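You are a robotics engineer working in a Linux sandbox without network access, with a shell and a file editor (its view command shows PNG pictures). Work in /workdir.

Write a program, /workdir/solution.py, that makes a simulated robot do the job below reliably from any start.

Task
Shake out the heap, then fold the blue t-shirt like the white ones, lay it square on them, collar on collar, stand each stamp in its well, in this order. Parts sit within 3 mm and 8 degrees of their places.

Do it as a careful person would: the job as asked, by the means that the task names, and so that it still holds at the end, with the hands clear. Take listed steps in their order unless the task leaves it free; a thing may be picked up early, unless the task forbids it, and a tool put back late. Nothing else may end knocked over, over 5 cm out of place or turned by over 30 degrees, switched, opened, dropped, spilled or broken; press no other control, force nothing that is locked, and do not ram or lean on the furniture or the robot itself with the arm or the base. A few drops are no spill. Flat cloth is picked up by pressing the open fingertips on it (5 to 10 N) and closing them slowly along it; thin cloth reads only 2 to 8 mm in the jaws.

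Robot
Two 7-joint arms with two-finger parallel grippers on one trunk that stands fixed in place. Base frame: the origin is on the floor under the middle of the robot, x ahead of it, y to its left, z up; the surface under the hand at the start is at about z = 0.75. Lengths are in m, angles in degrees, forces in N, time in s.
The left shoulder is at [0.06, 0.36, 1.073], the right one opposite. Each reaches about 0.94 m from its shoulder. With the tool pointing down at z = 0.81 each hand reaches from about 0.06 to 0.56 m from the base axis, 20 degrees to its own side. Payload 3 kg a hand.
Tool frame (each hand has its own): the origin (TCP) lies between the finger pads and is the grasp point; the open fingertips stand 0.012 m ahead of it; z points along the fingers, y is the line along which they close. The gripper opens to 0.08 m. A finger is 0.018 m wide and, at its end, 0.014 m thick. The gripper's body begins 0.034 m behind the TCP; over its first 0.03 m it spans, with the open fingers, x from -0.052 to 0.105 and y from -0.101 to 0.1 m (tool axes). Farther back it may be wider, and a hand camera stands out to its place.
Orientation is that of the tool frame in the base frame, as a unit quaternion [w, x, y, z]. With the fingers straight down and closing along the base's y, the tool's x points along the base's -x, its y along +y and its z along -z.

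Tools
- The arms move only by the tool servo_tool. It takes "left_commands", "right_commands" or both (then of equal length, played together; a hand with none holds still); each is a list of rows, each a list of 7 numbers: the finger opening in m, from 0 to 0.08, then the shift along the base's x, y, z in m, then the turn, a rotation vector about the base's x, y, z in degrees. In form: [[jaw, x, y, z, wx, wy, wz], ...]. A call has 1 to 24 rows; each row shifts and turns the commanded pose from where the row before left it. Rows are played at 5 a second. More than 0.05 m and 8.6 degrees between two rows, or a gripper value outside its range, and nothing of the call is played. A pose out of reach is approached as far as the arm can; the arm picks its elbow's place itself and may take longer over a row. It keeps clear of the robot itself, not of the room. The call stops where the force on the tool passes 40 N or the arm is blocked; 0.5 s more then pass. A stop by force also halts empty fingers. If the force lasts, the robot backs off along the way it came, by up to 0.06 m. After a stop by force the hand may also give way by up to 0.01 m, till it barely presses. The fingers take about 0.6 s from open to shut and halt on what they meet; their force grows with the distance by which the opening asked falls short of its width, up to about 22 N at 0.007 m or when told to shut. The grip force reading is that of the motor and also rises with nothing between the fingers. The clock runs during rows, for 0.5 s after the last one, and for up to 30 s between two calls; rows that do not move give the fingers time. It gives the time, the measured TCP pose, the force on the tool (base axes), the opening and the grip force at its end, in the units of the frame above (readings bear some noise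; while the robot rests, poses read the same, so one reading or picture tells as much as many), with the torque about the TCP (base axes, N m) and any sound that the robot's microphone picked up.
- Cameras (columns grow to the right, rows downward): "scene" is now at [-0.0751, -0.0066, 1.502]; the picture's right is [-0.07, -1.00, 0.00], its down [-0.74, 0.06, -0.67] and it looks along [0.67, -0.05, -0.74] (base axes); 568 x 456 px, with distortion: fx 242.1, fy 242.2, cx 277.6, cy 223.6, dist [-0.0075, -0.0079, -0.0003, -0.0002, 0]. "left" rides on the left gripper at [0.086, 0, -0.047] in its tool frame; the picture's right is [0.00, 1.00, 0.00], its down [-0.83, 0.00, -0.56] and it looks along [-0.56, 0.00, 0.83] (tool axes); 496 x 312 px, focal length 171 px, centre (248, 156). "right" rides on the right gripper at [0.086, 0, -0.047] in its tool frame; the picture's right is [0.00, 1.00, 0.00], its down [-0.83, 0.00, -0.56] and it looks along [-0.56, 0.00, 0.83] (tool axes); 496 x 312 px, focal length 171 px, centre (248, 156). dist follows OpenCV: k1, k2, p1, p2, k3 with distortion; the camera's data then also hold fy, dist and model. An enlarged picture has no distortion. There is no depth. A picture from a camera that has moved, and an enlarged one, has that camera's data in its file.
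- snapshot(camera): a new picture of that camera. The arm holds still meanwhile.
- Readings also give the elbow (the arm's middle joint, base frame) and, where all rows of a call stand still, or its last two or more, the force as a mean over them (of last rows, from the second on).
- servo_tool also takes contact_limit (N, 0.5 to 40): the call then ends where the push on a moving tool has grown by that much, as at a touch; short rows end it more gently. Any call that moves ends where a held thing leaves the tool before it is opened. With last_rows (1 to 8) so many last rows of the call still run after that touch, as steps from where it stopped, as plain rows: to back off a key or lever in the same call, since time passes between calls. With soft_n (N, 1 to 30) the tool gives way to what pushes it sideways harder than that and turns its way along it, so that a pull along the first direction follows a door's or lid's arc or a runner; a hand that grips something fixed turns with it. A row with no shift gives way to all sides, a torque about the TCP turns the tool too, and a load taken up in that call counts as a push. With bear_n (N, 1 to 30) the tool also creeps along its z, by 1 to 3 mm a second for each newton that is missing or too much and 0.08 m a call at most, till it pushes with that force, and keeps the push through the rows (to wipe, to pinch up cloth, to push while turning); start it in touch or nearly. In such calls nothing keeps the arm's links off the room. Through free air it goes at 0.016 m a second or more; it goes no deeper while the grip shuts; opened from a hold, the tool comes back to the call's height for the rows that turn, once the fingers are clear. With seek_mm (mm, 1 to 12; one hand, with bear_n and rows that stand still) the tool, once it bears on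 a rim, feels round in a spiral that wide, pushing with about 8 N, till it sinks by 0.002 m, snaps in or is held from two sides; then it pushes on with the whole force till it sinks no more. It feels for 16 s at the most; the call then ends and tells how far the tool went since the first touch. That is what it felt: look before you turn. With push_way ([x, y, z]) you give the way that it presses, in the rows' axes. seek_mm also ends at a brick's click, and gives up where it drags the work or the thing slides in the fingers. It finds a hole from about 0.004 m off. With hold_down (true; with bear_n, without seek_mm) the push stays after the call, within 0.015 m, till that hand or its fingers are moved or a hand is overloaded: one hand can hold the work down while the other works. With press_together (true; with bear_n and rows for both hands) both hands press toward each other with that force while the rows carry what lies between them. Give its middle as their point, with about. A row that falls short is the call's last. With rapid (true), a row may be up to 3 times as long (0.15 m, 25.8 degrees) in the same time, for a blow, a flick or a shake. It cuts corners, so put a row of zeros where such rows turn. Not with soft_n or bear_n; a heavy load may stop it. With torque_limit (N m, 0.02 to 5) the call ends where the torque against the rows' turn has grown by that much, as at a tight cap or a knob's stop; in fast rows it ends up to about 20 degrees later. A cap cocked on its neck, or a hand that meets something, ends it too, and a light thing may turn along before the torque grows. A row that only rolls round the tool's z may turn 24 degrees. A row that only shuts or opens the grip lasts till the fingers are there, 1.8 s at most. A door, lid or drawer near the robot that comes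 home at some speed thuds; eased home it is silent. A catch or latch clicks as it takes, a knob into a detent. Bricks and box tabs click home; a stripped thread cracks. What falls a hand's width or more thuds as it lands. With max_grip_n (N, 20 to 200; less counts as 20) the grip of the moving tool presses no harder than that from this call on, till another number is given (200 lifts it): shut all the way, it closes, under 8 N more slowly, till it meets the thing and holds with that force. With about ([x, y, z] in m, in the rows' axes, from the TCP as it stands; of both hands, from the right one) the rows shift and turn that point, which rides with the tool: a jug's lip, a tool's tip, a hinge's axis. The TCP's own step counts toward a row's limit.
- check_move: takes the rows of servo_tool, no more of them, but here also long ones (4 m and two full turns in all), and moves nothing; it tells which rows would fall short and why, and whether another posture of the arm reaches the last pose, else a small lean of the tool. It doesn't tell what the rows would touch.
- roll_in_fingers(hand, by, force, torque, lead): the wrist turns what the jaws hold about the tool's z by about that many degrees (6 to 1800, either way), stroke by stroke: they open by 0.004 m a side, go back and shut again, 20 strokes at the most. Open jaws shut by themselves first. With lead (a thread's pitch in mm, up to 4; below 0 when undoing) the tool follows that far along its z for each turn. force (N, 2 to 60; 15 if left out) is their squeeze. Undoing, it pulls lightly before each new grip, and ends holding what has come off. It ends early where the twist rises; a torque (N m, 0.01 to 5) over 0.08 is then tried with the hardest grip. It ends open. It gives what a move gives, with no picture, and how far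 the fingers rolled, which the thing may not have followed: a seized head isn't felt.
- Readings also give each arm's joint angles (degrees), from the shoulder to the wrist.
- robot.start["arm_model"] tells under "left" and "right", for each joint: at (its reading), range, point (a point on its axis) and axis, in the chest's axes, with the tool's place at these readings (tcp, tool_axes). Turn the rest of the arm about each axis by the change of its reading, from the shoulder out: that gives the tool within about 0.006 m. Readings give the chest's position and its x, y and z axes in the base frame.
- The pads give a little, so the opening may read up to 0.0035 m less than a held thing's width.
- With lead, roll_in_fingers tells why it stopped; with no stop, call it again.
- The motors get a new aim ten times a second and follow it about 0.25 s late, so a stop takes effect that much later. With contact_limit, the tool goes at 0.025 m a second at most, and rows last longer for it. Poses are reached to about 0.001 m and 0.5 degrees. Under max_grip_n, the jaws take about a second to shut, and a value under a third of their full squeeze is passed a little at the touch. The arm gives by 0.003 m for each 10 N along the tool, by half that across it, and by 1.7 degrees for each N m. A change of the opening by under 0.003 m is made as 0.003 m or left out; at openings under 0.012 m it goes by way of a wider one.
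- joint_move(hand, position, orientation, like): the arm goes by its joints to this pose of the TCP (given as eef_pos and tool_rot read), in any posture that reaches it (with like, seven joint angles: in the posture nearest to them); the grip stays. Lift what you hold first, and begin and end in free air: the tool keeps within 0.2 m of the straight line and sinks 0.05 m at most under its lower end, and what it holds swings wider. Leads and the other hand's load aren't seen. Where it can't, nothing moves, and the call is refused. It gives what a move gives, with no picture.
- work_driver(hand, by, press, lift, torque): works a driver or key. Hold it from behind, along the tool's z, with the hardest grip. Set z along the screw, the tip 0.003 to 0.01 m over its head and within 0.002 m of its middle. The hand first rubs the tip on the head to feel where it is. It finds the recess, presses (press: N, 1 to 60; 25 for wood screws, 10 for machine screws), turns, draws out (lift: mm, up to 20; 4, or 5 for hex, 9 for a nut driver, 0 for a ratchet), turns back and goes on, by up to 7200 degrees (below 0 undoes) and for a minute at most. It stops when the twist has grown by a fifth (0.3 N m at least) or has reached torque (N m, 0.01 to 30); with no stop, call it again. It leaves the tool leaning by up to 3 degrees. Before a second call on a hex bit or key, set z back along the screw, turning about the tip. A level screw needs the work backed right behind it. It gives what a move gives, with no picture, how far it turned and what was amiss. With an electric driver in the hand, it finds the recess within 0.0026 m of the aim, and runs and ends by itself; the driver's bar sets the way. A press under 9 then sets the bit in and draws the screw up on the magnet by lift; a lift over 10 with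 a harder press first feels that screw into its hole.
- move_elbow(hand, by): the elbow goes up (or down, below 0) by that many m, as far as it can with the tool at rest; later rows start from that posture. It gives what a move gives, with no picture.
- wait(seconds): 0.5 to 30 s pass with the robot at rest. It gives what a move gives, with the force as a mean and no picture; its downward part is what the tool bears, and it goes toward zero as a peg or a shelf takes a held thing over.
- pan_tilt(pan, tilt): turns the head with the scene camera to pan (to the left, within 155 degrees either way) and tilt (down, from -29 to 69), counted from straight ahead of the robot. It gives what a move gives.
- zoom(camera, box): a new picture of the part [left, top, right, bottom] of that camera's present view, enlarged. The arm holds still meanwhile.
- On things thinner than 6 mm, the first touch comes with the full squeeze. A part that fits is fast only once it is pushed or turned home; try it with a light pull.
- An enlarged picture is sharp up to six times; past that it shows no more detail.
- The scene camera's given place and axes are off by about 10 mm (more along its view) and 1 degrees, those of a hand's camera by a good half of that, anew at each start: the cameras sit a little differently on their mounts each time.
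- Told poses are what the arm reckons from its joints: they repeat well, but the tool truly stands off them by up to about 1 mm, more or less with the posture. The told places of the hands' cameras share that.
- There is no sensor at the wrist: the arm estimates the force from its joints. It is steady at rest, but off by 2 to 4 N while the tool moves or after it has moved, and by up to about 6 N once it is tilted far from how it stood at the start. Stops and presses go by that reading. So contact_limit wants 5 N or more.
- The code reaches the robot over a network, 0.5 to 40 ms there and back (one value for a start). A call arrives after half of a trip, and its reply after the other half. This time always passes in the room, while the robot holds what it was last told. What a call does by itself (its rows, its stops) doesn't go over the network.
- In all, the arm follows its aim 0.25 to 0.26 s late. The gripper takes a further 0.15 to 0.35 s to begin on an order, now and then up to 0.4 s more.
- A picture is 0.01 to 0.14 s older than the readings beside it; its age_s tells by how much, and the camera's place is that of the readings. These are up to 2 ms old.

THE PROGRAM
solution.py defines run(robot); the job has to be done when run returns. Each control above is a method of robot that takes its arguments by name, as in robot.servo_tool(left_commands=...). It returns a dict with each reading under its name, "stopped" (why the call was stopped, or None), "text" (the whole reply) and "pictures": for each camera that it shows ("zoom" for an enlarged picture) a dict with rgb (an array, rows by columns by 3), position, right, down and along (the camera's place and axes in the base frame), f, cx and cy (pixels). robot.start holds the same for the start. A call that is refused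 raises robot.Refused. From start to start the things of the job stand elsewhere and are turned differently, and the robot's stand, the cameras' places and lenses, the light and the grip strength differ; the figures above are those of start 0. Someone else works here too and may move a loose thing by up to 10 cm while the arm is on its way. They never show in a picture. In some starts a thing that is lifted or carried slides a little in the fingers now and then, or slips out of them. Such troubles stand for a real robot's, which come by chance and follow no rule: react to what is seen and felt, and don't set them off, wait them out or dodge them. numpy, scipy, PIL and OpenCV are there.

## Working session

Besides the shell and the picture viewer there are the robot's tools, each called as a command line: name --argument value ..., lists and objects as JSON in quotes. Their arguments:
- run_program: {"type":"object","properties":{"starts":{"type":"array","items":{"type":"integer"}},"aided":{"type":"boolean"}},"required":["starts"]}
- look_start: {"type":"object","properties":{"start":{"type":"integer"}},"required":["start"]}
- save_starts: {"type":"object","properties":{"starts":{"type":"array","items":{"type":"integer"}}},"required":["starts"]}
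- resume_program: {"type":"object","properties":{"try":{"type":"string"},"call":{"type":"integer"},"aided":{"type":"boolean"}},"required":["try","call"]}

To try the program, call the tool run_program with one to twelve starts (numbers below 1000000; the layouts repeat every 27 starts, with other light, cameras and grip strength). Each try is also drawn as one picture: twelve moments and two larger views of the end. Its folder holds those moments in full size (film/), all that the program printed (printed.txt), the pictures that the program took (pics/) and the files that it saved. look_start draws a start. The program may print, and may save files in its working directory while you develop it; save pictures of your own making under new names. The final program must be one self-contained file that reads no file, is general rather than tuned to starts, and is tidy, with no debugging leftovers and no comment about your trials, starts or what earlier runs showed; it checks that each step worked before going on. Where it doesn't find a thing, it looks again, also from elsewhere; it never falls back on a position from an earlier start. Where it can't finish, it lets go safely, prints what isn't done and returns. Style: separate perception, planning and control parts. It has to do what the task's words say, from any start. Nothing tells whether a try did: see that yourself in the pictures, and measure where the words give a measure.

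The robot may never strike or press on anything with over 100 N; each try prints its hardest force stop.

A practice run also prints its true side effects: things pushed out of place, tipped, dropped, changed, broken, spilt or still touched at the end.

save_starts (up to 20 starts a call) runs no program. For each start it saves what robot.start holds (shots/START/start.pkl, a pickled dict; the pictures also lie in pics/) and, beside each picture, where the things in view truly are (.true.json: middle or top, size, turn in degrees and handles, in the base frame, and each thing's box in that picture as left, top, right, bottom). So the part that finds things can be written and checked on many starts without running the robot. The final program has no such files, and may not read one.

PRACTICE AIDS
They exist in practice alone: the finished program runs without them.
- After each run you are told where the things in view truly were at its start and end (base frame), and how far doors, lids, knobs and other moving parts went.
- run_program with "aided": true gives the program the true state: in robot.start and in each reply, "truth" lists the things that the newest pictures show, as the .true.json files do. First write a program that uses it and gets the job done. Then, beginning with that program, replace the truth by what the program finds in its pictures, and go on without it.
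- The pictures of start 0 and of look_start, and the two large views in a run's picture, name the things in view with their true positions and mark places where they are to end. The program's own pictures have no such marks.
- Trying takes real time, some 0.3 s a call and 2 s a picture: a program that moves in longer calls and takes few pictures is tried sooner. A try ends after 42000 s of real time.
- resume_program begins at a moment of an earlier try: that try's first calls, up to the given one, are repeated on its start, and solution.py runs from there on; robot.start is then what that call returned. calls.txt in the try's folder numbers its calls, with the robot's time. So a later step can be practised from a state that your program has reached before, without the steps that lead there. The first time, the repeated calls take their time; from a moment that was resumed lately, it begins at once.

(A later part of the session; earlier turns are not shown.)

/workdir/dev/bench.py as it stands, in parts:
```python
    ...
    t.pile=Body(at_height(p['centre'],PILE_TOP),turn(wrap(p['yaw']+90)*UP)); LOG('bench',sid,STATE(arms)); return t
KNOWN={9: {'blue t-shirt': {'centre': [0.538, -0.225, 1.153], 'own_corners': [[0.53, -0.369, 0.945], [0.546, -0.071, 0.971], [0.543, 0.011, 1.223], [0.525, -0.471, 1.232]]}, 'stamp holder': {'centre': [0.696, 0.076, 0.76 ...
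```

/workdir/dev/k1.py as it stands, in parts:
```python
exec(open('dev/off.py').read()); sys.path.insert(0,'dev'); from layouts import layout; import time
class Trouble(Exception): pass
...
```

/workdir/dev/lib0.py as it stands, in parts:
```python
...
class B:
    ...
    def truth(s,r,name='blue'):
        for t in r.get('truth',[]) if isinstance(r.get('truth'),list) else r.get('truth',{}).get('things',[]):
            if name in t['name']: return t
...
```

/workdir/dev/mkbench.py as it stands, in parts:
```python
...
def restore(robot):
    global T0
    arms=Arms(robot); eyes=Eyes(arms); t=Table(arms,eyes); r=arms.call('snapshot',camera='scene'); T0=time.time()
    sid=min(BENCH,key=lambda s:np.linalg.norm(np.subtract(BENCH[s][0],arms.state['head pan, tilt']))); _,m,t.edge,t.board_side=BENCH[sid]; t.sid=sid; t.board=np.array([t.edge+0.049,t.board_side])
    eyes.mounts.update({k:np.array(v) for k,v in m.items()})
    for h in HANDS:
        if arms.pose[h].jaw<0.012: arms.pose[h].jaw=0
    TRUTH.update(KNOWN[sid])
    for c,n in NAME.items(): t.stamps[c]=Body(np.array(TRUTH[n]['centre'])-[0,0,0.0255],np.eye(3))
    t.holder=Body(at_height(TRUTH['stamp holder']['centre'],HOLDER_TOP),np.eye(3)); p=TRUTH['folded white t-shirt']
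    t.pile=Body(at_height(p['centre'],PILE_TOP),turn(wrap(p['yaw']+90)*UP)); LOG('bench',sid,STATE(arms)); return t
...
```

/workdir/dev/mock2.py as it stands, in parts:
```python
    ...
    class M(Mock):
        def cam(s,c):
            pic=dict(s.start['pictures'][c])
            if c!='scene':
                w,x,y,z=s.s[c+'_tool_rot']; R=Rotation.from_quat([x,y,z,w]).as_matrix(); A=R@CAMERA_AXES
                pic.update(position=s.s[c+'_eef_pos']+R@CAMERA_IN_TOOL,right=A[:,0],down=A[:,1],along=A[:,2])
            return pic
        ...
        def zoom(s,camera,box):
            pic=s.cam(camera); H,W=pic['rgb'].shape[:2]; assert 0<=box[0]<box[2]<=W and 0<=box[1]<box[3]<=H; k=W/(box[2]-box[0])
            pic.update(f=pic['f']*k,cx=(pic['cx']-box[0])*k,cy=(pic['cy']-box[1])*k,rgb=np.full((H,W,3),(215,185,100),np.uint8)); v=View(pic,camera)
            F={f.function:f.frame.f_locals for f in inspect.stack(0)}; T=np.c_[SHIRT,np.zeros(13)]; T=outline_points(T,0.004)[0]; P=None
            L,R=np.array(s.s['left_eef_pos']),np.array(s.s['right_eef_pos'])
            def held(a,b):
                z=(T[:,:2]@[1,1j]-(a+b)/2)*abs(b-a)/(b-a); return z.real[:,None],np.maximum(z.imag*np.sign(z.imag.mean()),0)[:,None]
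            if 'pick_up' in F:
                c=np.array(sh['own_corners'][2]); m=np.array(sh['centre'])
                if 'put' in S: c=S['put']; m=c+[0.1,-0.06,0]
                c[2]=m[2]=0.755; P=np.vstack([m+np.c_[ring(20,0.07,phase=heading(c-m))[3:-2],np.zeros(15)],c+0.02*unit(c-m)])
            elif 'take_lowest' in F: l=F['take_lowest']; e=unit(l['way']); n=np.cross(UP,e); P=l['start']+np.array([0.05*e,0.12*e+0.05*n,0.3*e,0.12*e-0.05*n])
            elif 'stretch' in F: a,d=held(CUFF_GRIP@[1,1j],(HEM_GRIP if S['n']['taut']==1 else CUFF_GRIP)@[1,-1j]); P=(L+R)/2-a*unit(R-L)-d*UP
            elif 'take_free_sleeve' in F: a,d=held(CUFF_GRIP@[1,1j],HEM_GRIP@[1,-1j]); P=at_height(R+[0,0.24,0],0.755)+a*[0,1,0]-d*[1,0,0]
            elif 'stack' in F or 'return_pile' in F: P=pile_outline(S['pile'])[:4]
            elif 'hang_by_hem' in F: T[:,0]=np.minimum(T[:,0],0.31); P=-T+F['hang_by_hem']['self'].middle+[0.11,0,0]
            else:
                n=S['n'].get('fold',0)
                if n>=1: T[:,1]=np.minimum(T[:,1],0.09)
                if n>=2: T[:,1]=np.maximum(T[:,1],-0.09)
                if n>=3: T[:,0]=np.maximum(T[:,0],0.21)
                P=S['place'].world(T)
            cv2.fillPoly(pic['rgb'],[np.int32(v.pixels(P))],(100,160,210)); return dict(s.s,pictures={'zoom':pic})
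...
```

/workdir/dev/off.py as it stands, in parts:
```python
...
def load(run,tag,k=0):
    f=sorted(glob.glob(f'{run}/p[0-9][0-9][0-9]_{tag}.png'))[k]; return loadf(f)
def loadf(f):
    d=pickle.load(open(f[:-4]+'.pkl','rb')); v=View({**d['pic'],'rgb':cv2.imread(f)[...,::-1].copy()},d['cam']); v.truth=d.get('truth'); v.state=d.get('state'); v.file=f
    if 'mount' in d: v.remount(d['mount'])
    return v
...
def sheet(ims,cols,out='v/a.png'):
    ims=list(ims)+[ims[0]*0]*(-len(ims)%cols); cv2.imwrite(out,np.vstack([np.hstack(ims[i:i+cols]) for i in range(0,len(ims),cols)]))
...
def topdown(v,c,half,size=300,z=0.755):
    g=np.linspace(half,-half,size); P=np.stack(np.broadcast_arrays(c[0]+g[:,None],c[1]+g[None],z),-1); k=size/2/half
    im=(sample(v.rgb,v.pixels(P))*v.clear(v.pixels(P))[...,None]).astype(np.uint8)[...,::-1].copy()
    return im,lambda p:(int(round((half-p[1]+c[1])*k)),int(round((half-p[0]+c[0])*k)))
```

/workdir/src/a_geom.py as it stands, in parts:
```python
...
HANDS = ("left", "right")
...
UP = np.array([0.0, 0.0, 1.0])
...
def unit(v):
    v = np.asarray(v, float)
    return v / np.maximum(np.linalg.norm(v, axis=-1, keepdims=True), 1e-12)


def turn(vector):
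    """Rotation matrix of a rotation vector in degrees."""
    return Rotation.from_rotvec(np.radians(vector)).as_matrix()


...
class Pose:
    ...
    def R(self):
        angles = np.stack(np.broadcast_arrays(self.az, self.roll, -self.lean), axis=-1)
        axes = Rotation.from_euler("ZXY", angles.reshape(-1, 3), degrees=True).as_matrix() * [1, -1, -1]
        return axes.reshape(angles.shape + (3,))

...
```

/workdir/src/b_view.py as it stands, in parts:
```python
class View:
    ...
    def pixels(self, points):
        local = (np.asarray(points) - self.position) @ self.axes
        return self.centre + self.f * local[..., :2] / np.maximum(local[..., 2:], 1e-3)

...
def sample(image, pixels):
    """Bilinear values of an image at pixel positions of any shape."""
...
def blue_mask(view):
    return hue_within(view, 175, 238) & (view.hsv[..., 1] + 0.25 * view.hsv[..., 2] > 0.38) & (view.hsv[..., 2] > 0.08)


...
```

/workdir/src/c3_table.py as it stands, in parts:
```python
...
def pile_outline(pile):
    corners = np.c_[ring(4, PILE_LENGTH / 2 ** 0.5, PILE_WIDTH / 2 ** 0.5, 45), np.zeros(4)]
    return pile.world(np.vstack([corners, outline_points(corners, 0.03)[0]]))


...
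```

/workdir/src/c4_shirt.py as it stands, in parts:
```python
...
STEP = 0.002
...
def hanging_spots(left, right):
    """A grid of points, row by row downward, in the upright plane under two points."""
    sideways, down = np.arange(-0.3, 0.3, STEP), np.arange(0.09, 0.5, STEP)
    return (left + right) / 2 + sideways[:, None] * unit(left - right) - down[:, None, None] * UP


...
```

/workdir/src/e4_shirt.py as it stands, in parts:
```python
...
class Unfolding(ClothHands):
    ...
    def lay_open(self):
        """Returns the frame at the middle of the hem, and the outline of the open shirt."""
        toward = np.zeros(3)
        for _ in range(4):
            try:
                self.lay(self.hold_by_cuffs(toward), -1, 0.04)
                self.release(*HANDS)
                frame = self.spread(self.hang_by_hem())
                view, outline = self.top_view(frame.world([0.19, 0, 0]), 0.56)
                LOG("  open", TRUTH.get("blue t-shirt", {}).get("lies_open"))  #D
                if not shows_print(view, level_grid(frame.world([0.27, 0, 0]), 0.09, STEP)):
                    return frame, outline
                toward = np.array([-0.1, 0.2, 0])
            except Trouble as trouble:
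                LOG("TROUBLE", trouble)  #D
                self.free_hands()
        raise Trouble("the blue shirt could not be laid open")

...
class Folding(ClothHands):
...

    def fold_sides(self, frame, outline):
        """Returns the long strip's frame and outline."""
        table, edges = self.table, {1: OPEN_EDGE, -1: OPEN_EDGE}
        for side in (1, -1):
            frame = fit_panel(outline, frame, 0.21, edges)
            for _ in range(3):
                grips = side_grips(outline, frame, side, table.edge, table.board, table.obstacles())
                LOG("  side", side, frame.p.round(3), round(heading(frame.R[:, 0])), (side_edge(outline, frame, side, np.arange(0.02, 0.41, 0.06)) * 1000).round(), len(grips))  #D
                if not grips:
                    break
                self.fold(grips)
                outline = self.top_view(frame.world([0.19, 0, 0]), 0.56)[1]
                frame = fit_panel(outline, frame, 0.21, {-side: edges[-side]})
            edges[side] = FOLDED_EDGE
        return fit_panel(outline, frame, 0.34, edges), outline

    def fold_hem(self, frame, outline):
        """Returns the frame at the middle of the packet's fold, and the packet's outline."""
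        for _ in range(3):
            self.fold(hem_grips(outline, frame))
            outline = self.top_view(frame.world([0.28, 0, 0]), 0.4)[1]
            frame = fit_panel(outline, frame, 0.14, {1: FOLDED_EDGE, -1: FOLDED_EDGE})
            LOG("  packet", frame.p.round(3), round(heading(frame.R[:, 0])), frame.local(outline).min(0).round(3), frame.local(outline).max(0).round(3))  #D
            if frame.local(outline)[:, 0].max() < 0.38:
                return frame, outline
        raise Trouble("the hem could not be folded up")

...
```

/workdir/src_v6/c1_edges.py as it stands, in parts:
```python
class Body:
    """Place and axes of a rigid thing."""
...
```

View /workdir/v/a.png

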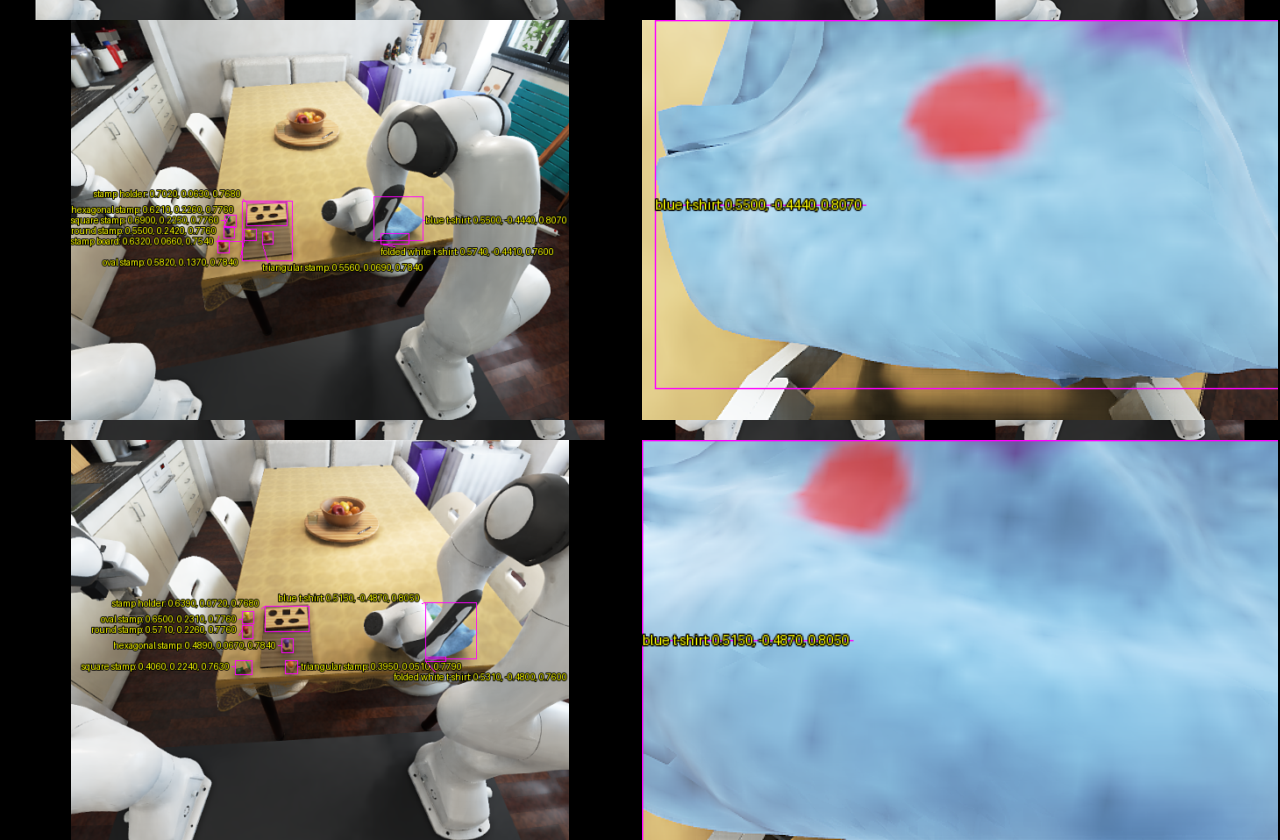

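```bash
cd /workdir; python - <<'E'
import pickle,glob,numpy as np
for sid in (14,0,2,5,16,9,20,15,24):
    fs=sorted(glob.glob(f'runs/019_start{sid}/p*.pkl')); 
    for h in ('left','right'):
        out=[];last=None;on=False
        for f in fs:
            on=on or 'pick_up' in f
            if not on: continue
            q=np.round(pickle.load(open(f,'rb'))['state'][h+'_joint angles'][:3]).astype(int)
            if last is None or abs(q[2]-last[2])>20: out.append(f.split('/')[-1][5:11]+'%d,%d,%d'%tuple(q)); last=q
        print(sid,h[0],' '.join(out))
E
```

```text
14 l pick_u99,35,-125 take_l76,29,-37 take_f102,28,-58 hang_b0,-32,-17 fold_h135,34,-154 stack.-1,-32,-16
14 r pick_u14,-12,7 take_l13,-10,-17 hang_b12,-16,9 find_p3,11,-20 find_p39,28,-52 stack.18,-22,-19 stack.-42,-2,25
0 l pick_u-24,-27,10 take_l9,18,41 stretc18,-25,16 fold_s8,-33,-25 fold_h135,33,-154 stack.6,-32,-23
0 r pick_u37,-29,-11 pick_u37,-15,-36 hang_b33,-32,-6 find_p21,-13,-38
2 l pick_u-12,-25,-2 take_l24,26,26 stretc33,-17,3 fold_h135,34,-155 stack.2,-32,-19
2 r pick_u32,-23,-14 fold_s13,-22,14 find_p12,-6,-36 stack.15,-30,-14 stack.12,-23,-38
5 l pick_u-24,-25,10 take_l5,14,37 hang_b-161,37,145 lay_op-46,-34,26 fold_s-160,36,145
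5 r pick_u40,-10,-6 hang_b14,-15,19
16 l pick_u36,-37,-44 stretc28,-25,-19 take_f71,-12,-45 take_l9,5,16 take_l-27,9,52 stretc-117,38,135 take_f-30,-17,59 stretc-128,31,143 lay_op-34,-31,15 fold_s-158,38,143 fold_s-45,-34,26 stack.-23,-31,5
16 r pick_u19,12,26 take_f11,48,0 hang_b19,9,26 find_p28,4,-38 find_p66,28,-75 stack.40,-25,-31 stack.41,-17,-53
9 l pick_u-18,-26,4 take_l17,27,34 stretc24,-17,11 fold_s-159,38,144 fold_h-32,-31,13 stack.-1,-31,-16
9 r pick_u30,-23,-11 pick_u30,-4,-35 hang_b26,-26,-6 find_p44,-9,-62 find_p65,36,-90 stack.30,-43,-42
20 l pick_u-16,-26,2 take_l11,20,29 fold_s-22,-30,4 fold_h1,-32,-18
20 r pick_u6,-4,25 take_f-3,47,3 hang_b-14,-10,42 fold_h-84,33,124 find_p-90,48,95 find_p-55,18,54 stack.-100,61,113 run.pk-164,40,136
15 l pick_u7,-27,-18 take_l36,5,9 fold_h-160,37,144 stack.-20,-30,3
15 r pick_u14,-21,24 pick_u12,-19,2 hang_b-5,-30,39 fold_s21,-22,17 find_p16,-17,-24 stack.-12,-30,22 run.pk-31,-27,-1
24 l pick_u-7,-31,-9 take_l24,26,32 hang_b-17,-30,-1 stack.23,-38,-38
24 r pick_u23,-34,-7 pick_u26,-13,-30 hang_b19,-37,-2 find_p55,-14,-81 find_p86,15,-108 stack.18,-51,-36
```

```bash
cd /workdir; for s in 20 15 24 16 14 0 2; do echo $s $(ls runs/019_start$s/film | tail -3); done; tail -22 runs/019_start20/calls.txt | tr '\n' ';'; python - <<'E'
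exec(open('dev/off.py').read())
ims=[]
for s,tag in ((9,'stack'),(20,'stack'),(15,'stack'),(24,'stack'),(16,'stack')):
    v=load(f'runs/019_start{s}','fold_hem'); c=v.truth['blue t-shirt']['centre']; im,f=topdown(v,c,0.17,380,0.765)
    for i,p in enumerate(v.truth['blue t-shirt']['own_corners']): cv2.putText(im,str(i),f(p),0,0.5,(0,0,255),2)
    ims.append(im)
for s,tag in ((9,'stack'),(20,'stack'),(15,'stack'),(24,'stack'),(16,'stack')):
    v=load(f'runs/019_start{s}',tag); w=v.truth['folded white t-shirt']; c=w['centre']; im,f=topdown(v,c,0.17,380,0.805)
    P=Body(np.array(c),turn((w['yaw']+90)*UP)); cv2.polylines(im,[np.array([f(p) for p in pile_outline(P)[:4]])],True,(0,0,255),1)
    for i,p in enumerate(v.truth['blue t-shirt']['own_corners']): cv2.putText(im,str(i),f(p),0,0.5,(0,0,255),2)
    ims.append(im)
sheet(ims,5)
E
```

```text
20 09_209s.png 10_253s.png 11_291s.png
15 09_203s.png 10_248s.png 11_284s.png
24 09_191s.png 10_241s.png 11_285s.png
16 09_294s.png 10_368s.png 11_447s.png
14 09_216s.png 10_280s.png 11_318s.png
0 09_235s.png 10_277s.png 11_334s.png
2 09_199s.png 10_252s.png 11_293s.png
194 257.4 s servo_tool;195 257.4 s check_move;196 258.7 s servo_tool;197 258.7 s zoom;198 262.9 s servo_tool;199 264.1 s servo_tool;200 265.8 s servo_tool;201 271.9 s servo_tool;202 273.2 s servo_tool;203 275.2 s servo_tool;204 277.6 s servo_tool;205 277.6 s check_move;206 279.6 s servo_tool;207 279.6 s zoom;208 281.5 s servo_tool;209 285.6 s servo_tool;210 285.7 s check_move;211 288.2 s servo_tool;212 288.2 s zoom;213 289.5 s servo_tool;214 290.9 s move_elbow;215 290.9 s zoom;
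```

View /workdir/v/a.png

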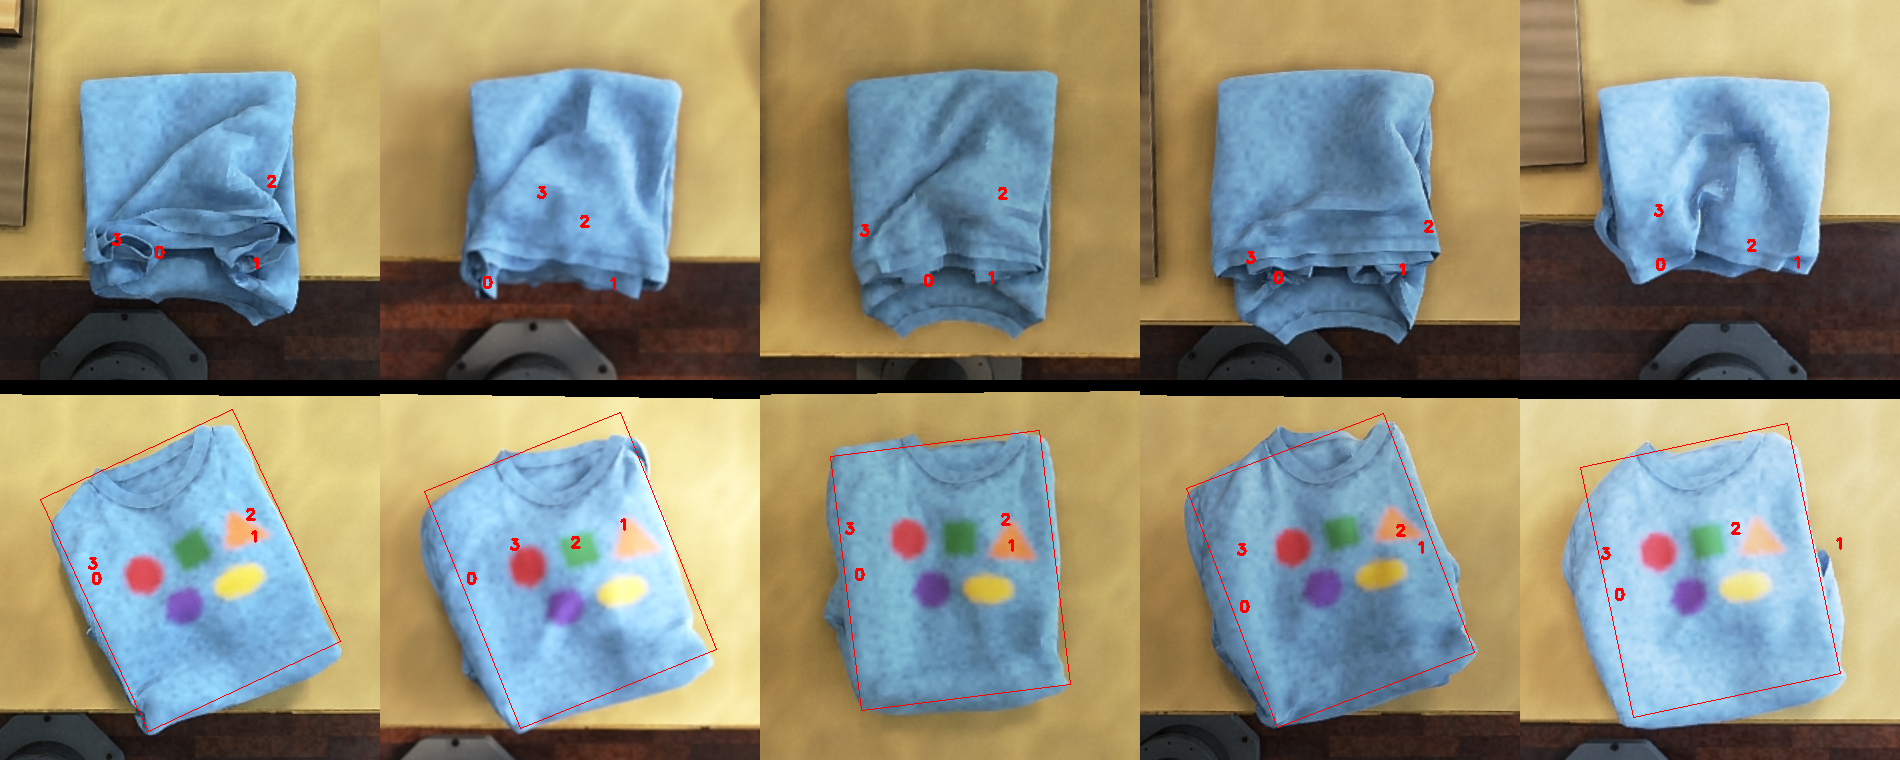

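```bash
cd /workdir; python - <<'E'
exec(open('dev/off.py').read())
ims=[]
for s in (9,20,15,24,16,14,0,2,5):
    v=load(f'runs/019_start{s}','fold_sides',-1); c=v.truth['blue t-shirt']['centre']; im,f=topdown(v,np.array(c)+[.025,0,0],0.24,560,0.765)
    for i,p in enumerate(v.truth['blue t-shirt']['own_corners']): cv2.putText(im,str(i),f(p),0,0.5,(0,0,255),2)
    im=im[:,150:410].copy(); cv2.putText(im,str(s),(3,14),0,0.5,(0,0,255),1); ims.append(im)
sheet(ims,5)
E
for s in 9 20 15 24 14 0 2 5; do echo $s; sed -n '/OPEN/,$p' runs/019_start$s/log.txt | grep -a 'plan' | sed 's/.*plan//' | tr -d "'," ; done
```

```text
9
 3.8 {l: (-29 [34 34 28] []) r: (1 [8 0 0] [])}
 0.7 {l: (-3 [22 22 28] []) r: (-3 [8 0 0] [])}
 0.0 {r: (-4 [0 0 0] [])}
 4.1 {l: (-31 [34 34 34] []) r: (-76 [-8 -8 -8] [])}
20
 5.1 {l: (0 [40 46 22] []) r: (0 [8 0 0] [])}
 5.7 {l: (12 [28 46 34] [-15 -15 -15 -15]) r: (27 [28 22 16] [15 15 15 15 15])}
 4.5 {l: (-33 [34 34 34] []) r: (-78 [-8 -8 -8] [])}
15
 0.9 {l: (-17 [28 22 22] []) r: (-2 [0 0 0] [])}
 1.5 {r: (9 [28 28 34] []) l: (-6 [0 0 8] [])}
 0.9 {l: (-5 [28 28 28] []) r: (-5 [8 8 8] [])}
 3.0 {l: (-48 [28 28 28] []) r: (-93 [-8 -8 -8] [])}
24
 0.8 {l: (-1 [28 28 22] []) r: (-1 [0 0 0] [])}
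 0.6 {l: (-31 [16 16 16] []) r: (-1 [0 0 0] [])}
 1.7 {l: (-44 [28 22 22] []) r: (-89 [0 0 0] [])}
14
 4.9 {l: (-44 [34 34 22] []) r: (16 [16 0 0] [])}
 3.1 {l: (-1 [22 16 28] [-15 -15 -15 -15]) r: (29 [22 16 16] [15 15 15 15 15])}
 4.2 {l: (-30 [34 34 34] []) r: (-75 [-8 -8 -8] [])}
0
 2.6 {l: (-30 [28 28 28] []) r: (15 [8 8 8] [])}
 2.6 {l: (-48 [28 34 34] []) r: (12 [16 8 8] [])}
 0.0 {r: (-1 [0 0 0] [])}
 0.0 {r: (0 [0 0 0] [])}
 4.4 {l: (-32 [34 34 34] []) r: (-77 [-8 -8 -8] [])}
2
 2.0 {l: (-46 [28 28 28] []) r: (14 [8 8 8] [])}
 1.9 {l: (-4 [22 22 28] []) r: (41 [22 16 16] [])}
 5.4 {l: (-35 [34 34 34] []) r: (-80 [0 0 0] [])}
5
 4.1 {l: (-47 [34 34 22] []) r: (13 [8 0 0] [])}
 2.7 {l: (8 [22 28 34] []) r: (38 [28 16 16] [])}
 4.8 {l: (-36 [34 34 34] []) r: (-81 [-8 -8 -8] [])}
```

View /workdir/v/a.png

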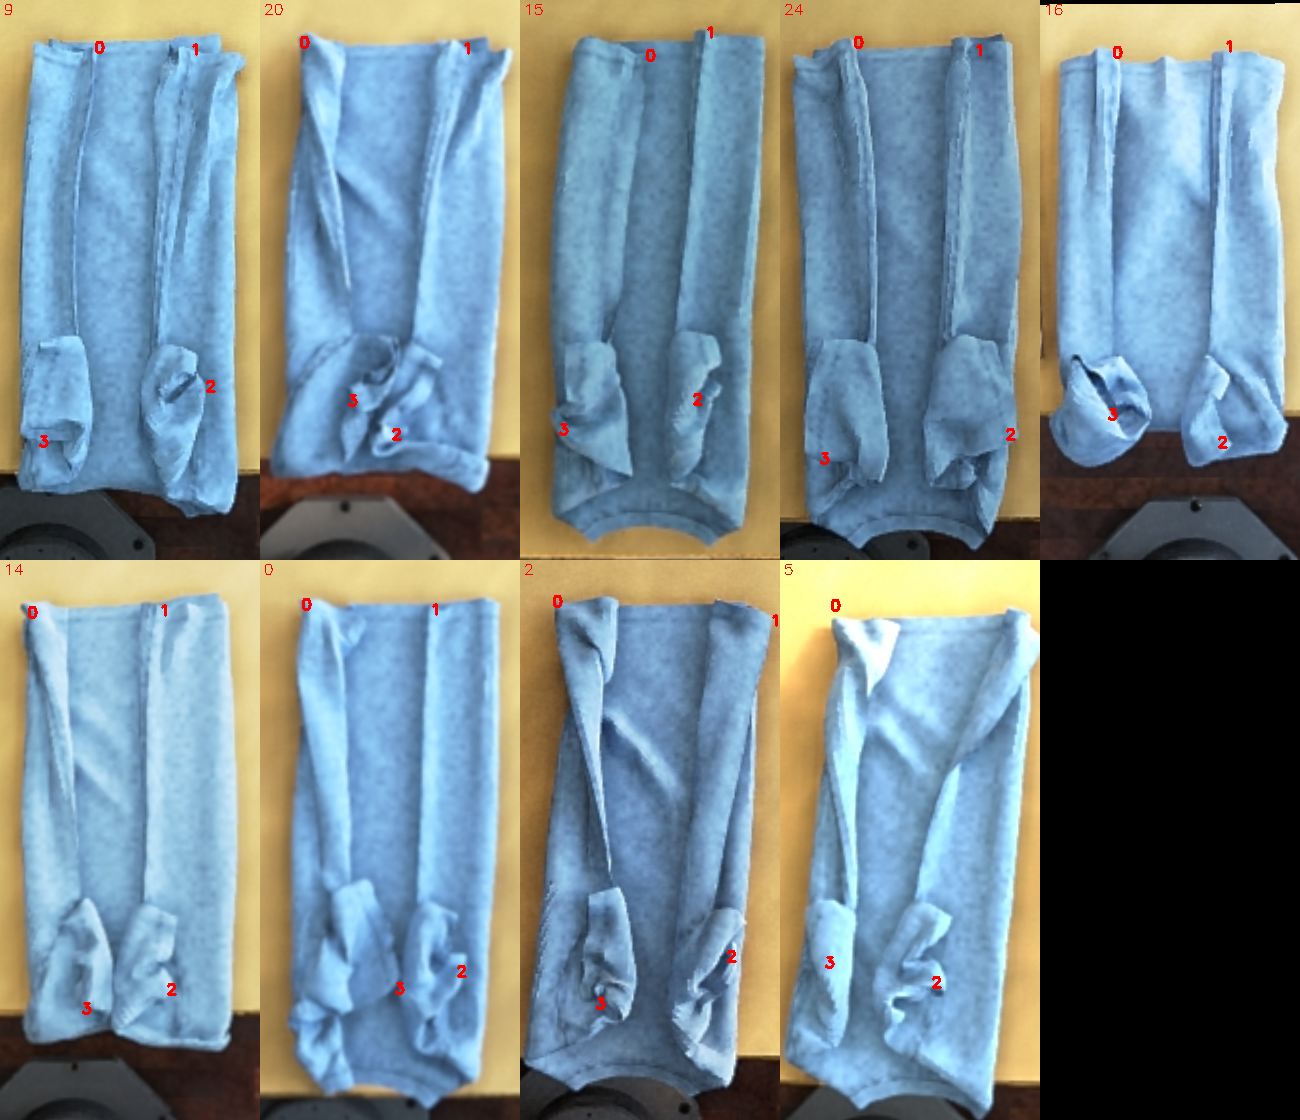

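```bash
cd /workdir
cat > dev/sq.py <<'E'
exec(open('dev/off.py').read())
ims=[]
for f in sorted(glob.glob('runs/019_start*/p*_stretch.png')):
    v=loadf(f); L,R=(np.array(v.state[h+'_eef_pos']) for h in HANDS)
    sw,dn=np.arange(0.3,-0.3,-0.003),np.arange(-0.03,0.5,0.003); S=(L+R)/2+sw[:,None]*unit(L-R)-dn[:,None,None]*UP
    im=sample(v.rgb,v.pixels(S))[...,::-1].copy(); C=np.array(v.truth['blue t-shirt']['own_corners'])
    ids=''.join(str(np.linalg.norm(C-p,axis=1).argmin()) for p in (L,R))
    cv2.putText(im,f"{f.split('start')[1][:7]} {ids} {L[1]-R[1]:.3f}",(2,170),0,0.45,(0,0,255),1); ims.append((ids,im))
ims.sort(key=lambda t:t[0]); sheet([i for _,i in ims],9)
E
python dev/sq.py
```

```text
(no output)
```

View /workdir/v/a.png

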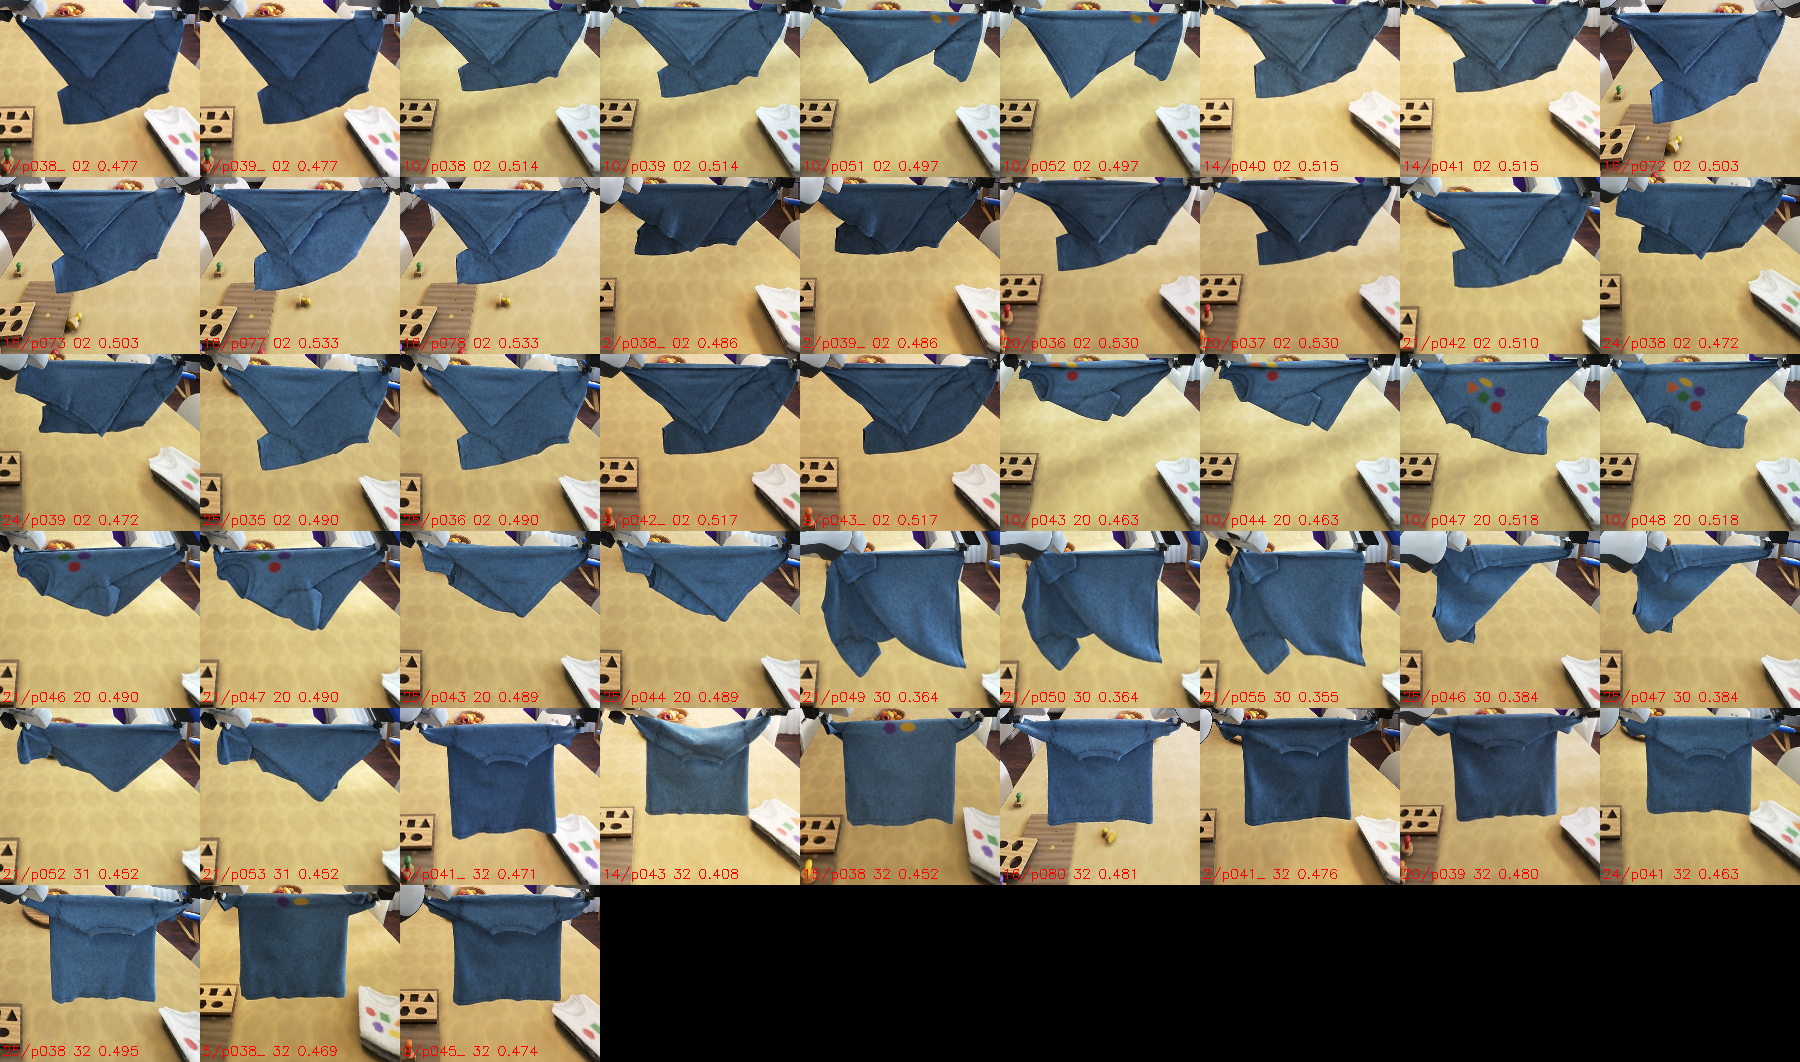

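```bash
cd /workdir; cat > dev/sq2.py <<'E'
exec(open('dev/off.py').read())
HANGS={"cuffs":[(-0.155,0),(-0.155,1),(0.155,1),(0.155,0)],
       "left":[(0.25,0),(0.085,0.58),(0.115,0.66),(0.105,1),(0.0,0.94),(-0.19,0.75),(-0.25,0)]}
HANGS["right"]=[(-x,y) for x,y in HANGS["left"]]
def match(view,spots):
    blue=ndimage.binary_opening(ndimage.binary_fill_holes(sample(blue_mask(view).astype(np.float32),view.pixels(spots))>0.5),iterations=3)
    labels,count=ndimage.label(blue); blue=labels==1+np.argmax(np.bincount(labels.ravel(),minlength=2)[1:])
    length=0.09+STEP*blue.any(axis=1).sum(); out={}
    for name,poly in HANGS.items():
        m=cv2.fillPoly(np.zeros(blue.shape,np.uint8),[np.int32((np.array(poly)*[1,length]+[0.3,-0.09])/STEP)],1)>0
        out[name]=round((m&blue).sum()/(m|blue).sum(),2)
    return round(length,2),*out.values()
R=[]
for f in sorted(glob.glob('runs/01[0-9]_start*/p*_stretch.png')):
    v=loadf(f); L,Rr=(np.array(v.state[h+'_eef_pos']) for h in HANDS)
    if not v.truth or 'blue t-shirt' not in v.truth: continue
    C=np.array(v.truth['blue t-shirt']['own_corners']); D=[np.linalg.norm(C-p,axis=1) for p in (L,Rr)]
    ids=''.join(str(d.argmin()) for d in D)+('' if max(d.min() for d in D)<0.04 else '~')
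    R.append((ids,f[6:8]+'.'+f.split('start')[1].split('/')[0],match(v,hanging_spots(L,Rr))))
import collections
G=collections.defaultdict(list)
for i,n,m in R: G[i].append(m)
for i in sorted(G):
    a=np.array(G[i]); print(i,len(a),'min',a.min(0),'med',np.median(a,0).round(2),'max',a.max(0))
print([(n,*map(float,m)) for i,n,m in R if n[:2]=='19' and i[:2] in('02','20')][::2])
E
python dev/sq2.py
```

```text
02 17 min [0.2  0.66 0.6  0.55] med [0.29 0.72 0.88 0.59] max [0.34 0.76 0.92 0.69]
02~ 6 min [0.21 0.5  0.63 0.42] med [0.24 0.68 0.71 0.53] max [0.27 0.76 0.9  0.7 ]
11~ 3 min [0.48 0.02 0.11 0.  ] med [0.5  0.02 0.12 0.  ] max [0.5  0.02 0.12 0.  ]
13 7 min [0.17 0.26 0.33 0.33] med [0.18 0.28 0.36 0.36] max [0.32 0.6  0.71 0.58]
20 9 min [0.24 0.46 0.46 0.51] med [0.27 0.69 0.58 0.68] max [0.33 0.75 0.65 0.85]
20~ 23 min [0.11 0.01 0.   0.01] med [0.21 0.45 0.52 0.5 ] max [0.36 0.68 0.7  0.89]
23 11 min [0.26 0.82 0.67 0.64] med [0.28 0.85 0.69 0.72] max [0.35 0.88 0.77 0.76]
23~ 1 min [0.31 0.81 0.61 0.78] med [0.31 0.81 0.61 0.78] max [0.31 0.81 0.61 0.78]
30~ 5 min [0.27 0.37 0.26 0.46] med [0.38 0.65 0.58 0.69] max [0.4  0.71 0.68 0.73]
31 16 min [0.19 0.64 0.57 0.7 ] med [0.22 0.72 0.63 0.77] max [0.33 0.74 0.68 0.83]
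31~ 17 min [0.2  0.53 0.48 0.59] med [0.24 0.59 0.52 0.73] max [0.34 0.67 0.66 0.81]
32 14 min [0.29 0.77 0.63 0.63] med [0.32 0.84 0.7  0.7 ] max [0.36 0.94 0.78 0.79]
[('19.0', 0.34, 0.72, 0.9, 0.61), ('19.10', 0.24, 0.72, 0.9, 0.57), ('19.10', 0.17, 0.59, 0.6, 0.72), ('19.10', 0.27, 0.69, 0.58, 0.76), ('19.10', 0.22, 0.5, 0.64, 0.42), ('19.14', 0.26, 0.7, 0.81, 0.59), ('19.16', 0.34, 0.72, 0.77, 0.63), ('19.16', 0.31, 0.74, 0.88, 0.61), ('19.2', 0.2, 0.7, 0.6, 0.65), ('19.20', 0.25, 0.67, 0.81, 0.57), ('19.21', 0.3, 0.75, 0.89, 0.59), ('19.21', 0.27, 0.65, 0.63, 0.78), ('19.24', 0.22, 0.76, 0.71, 0.7), ('19.25', 0.31, 0.69, 0.91, 0.58), ('19.25', 0.24, 0.65, 0.69, 0.66), ('19.9', 0.27, 0.66, 0.9, 0.53)]
```

```bash
cd /workdir; cat > dev/bd.py <<'E'
exec(open('dev/off.py').read())
ims=[];seen=set()
for f in sorted(glob.glob('runs/01[39]_start*/p*_survey.png'))[::-1]:
    s=f.split('start')[1].split('/')[0]
    if s in seen: continue
    seen.add(s); v=loadf(f); b=(v.truth or {}).get('stamp board')
    if not b: continue
    im,g=topdown(v,np.array(b['centre'])+[-.05,-.08,0],0.3,240); cv2.putText(im,s,(2,230),0,0.5,(0,0,255),1); ims.append(im)
sheet(ims,6); print(b)
E
python dev/bd.py; sed -n 1,142p src/e3_stamps.py | grep -n -A32 'def stand_aside'
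```

```text
{'name': 'stamp board', 'centre': [0.576, 0.126, 0.754], 'size': [0.19, 0.31, 0.009], 'yaw': -90.0, 'tilt': 0, 'foot_top_z': [0.75, 0.759]}
51:    def stand_aside(self, colour):
52-        """Stands a stamp upright on bare table, away from where the shirt is folded."""
53-        table = self.table
54-        middle = np.array([table.edge + 0.2, table.board[1] + 0.245])
55-        views = [self.eyes.look("left", at_height(middle, TABLE), 0.45, 0.34, az=90)]
56-        others = table.obstacles(colour)
57-        spots = [middle + [x, y] for y in (0, 0.025) for x in (0, 0.07, -0.07, 0.14, 0.035, -0.035, 0.21, -0.12)]
58-        spots += [np.array([table.edge + x, table.board[1] + y]) for x in (0.41, 0.45) for y in (0.18, 0.12)]
59-        spots = [spot for spot in spots if is_bare(views, spot, 0.04)
60-                 and (np.linalg.norm(others[:, :2] - spot, axis=1) - others[:, 3]).min() > 0.04]
61-        if not spots:
62-            raise Trouble("there is no free place to stand a stamp")
63-        goals = [Body(at_height(spot, TABLE + 0.001), turn(angle * UP)) for spot in spots[:2] for angle in range(0, 360, 30)]
64-        if (taken := self.take(colour, goals)) is not None:
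65-            held, put = taken
66-            self.arms.attempt({"left": put, "step": 0.005}, contact_limit=7)
67-            ball = combined(self.arms.tool("left"), held).world(HEAD / 3)
68-            table.stamps[colour] = Body(at_height(ball, TABLE), np.eye(3))
69-        self.release()
70-
71-    def clear_the_way(self):
72-        """Moves the stamps that the shirt or the hands would brush against."""
73-        table = self.table
74-        views = table.overviews([table.edge + 0.16, table.board[1] + 0.09])
75-        for colour in WELLS:
76-            with suppress(Trouble):
77-                table.find_stamp(colour, views)
78-        for colour in sorted(table.stamps, key=lambda c: table.stamps[c].tilt):
79-            for _ in range(3):
80-                if colour not in table.stamps or table.stamps[colour].world(HEAD / 2)[1] > table.board[1] + 0.07:
81-                    break
82-                with self.arms.recovering():
83-                    self.stand_aside(colour)
```

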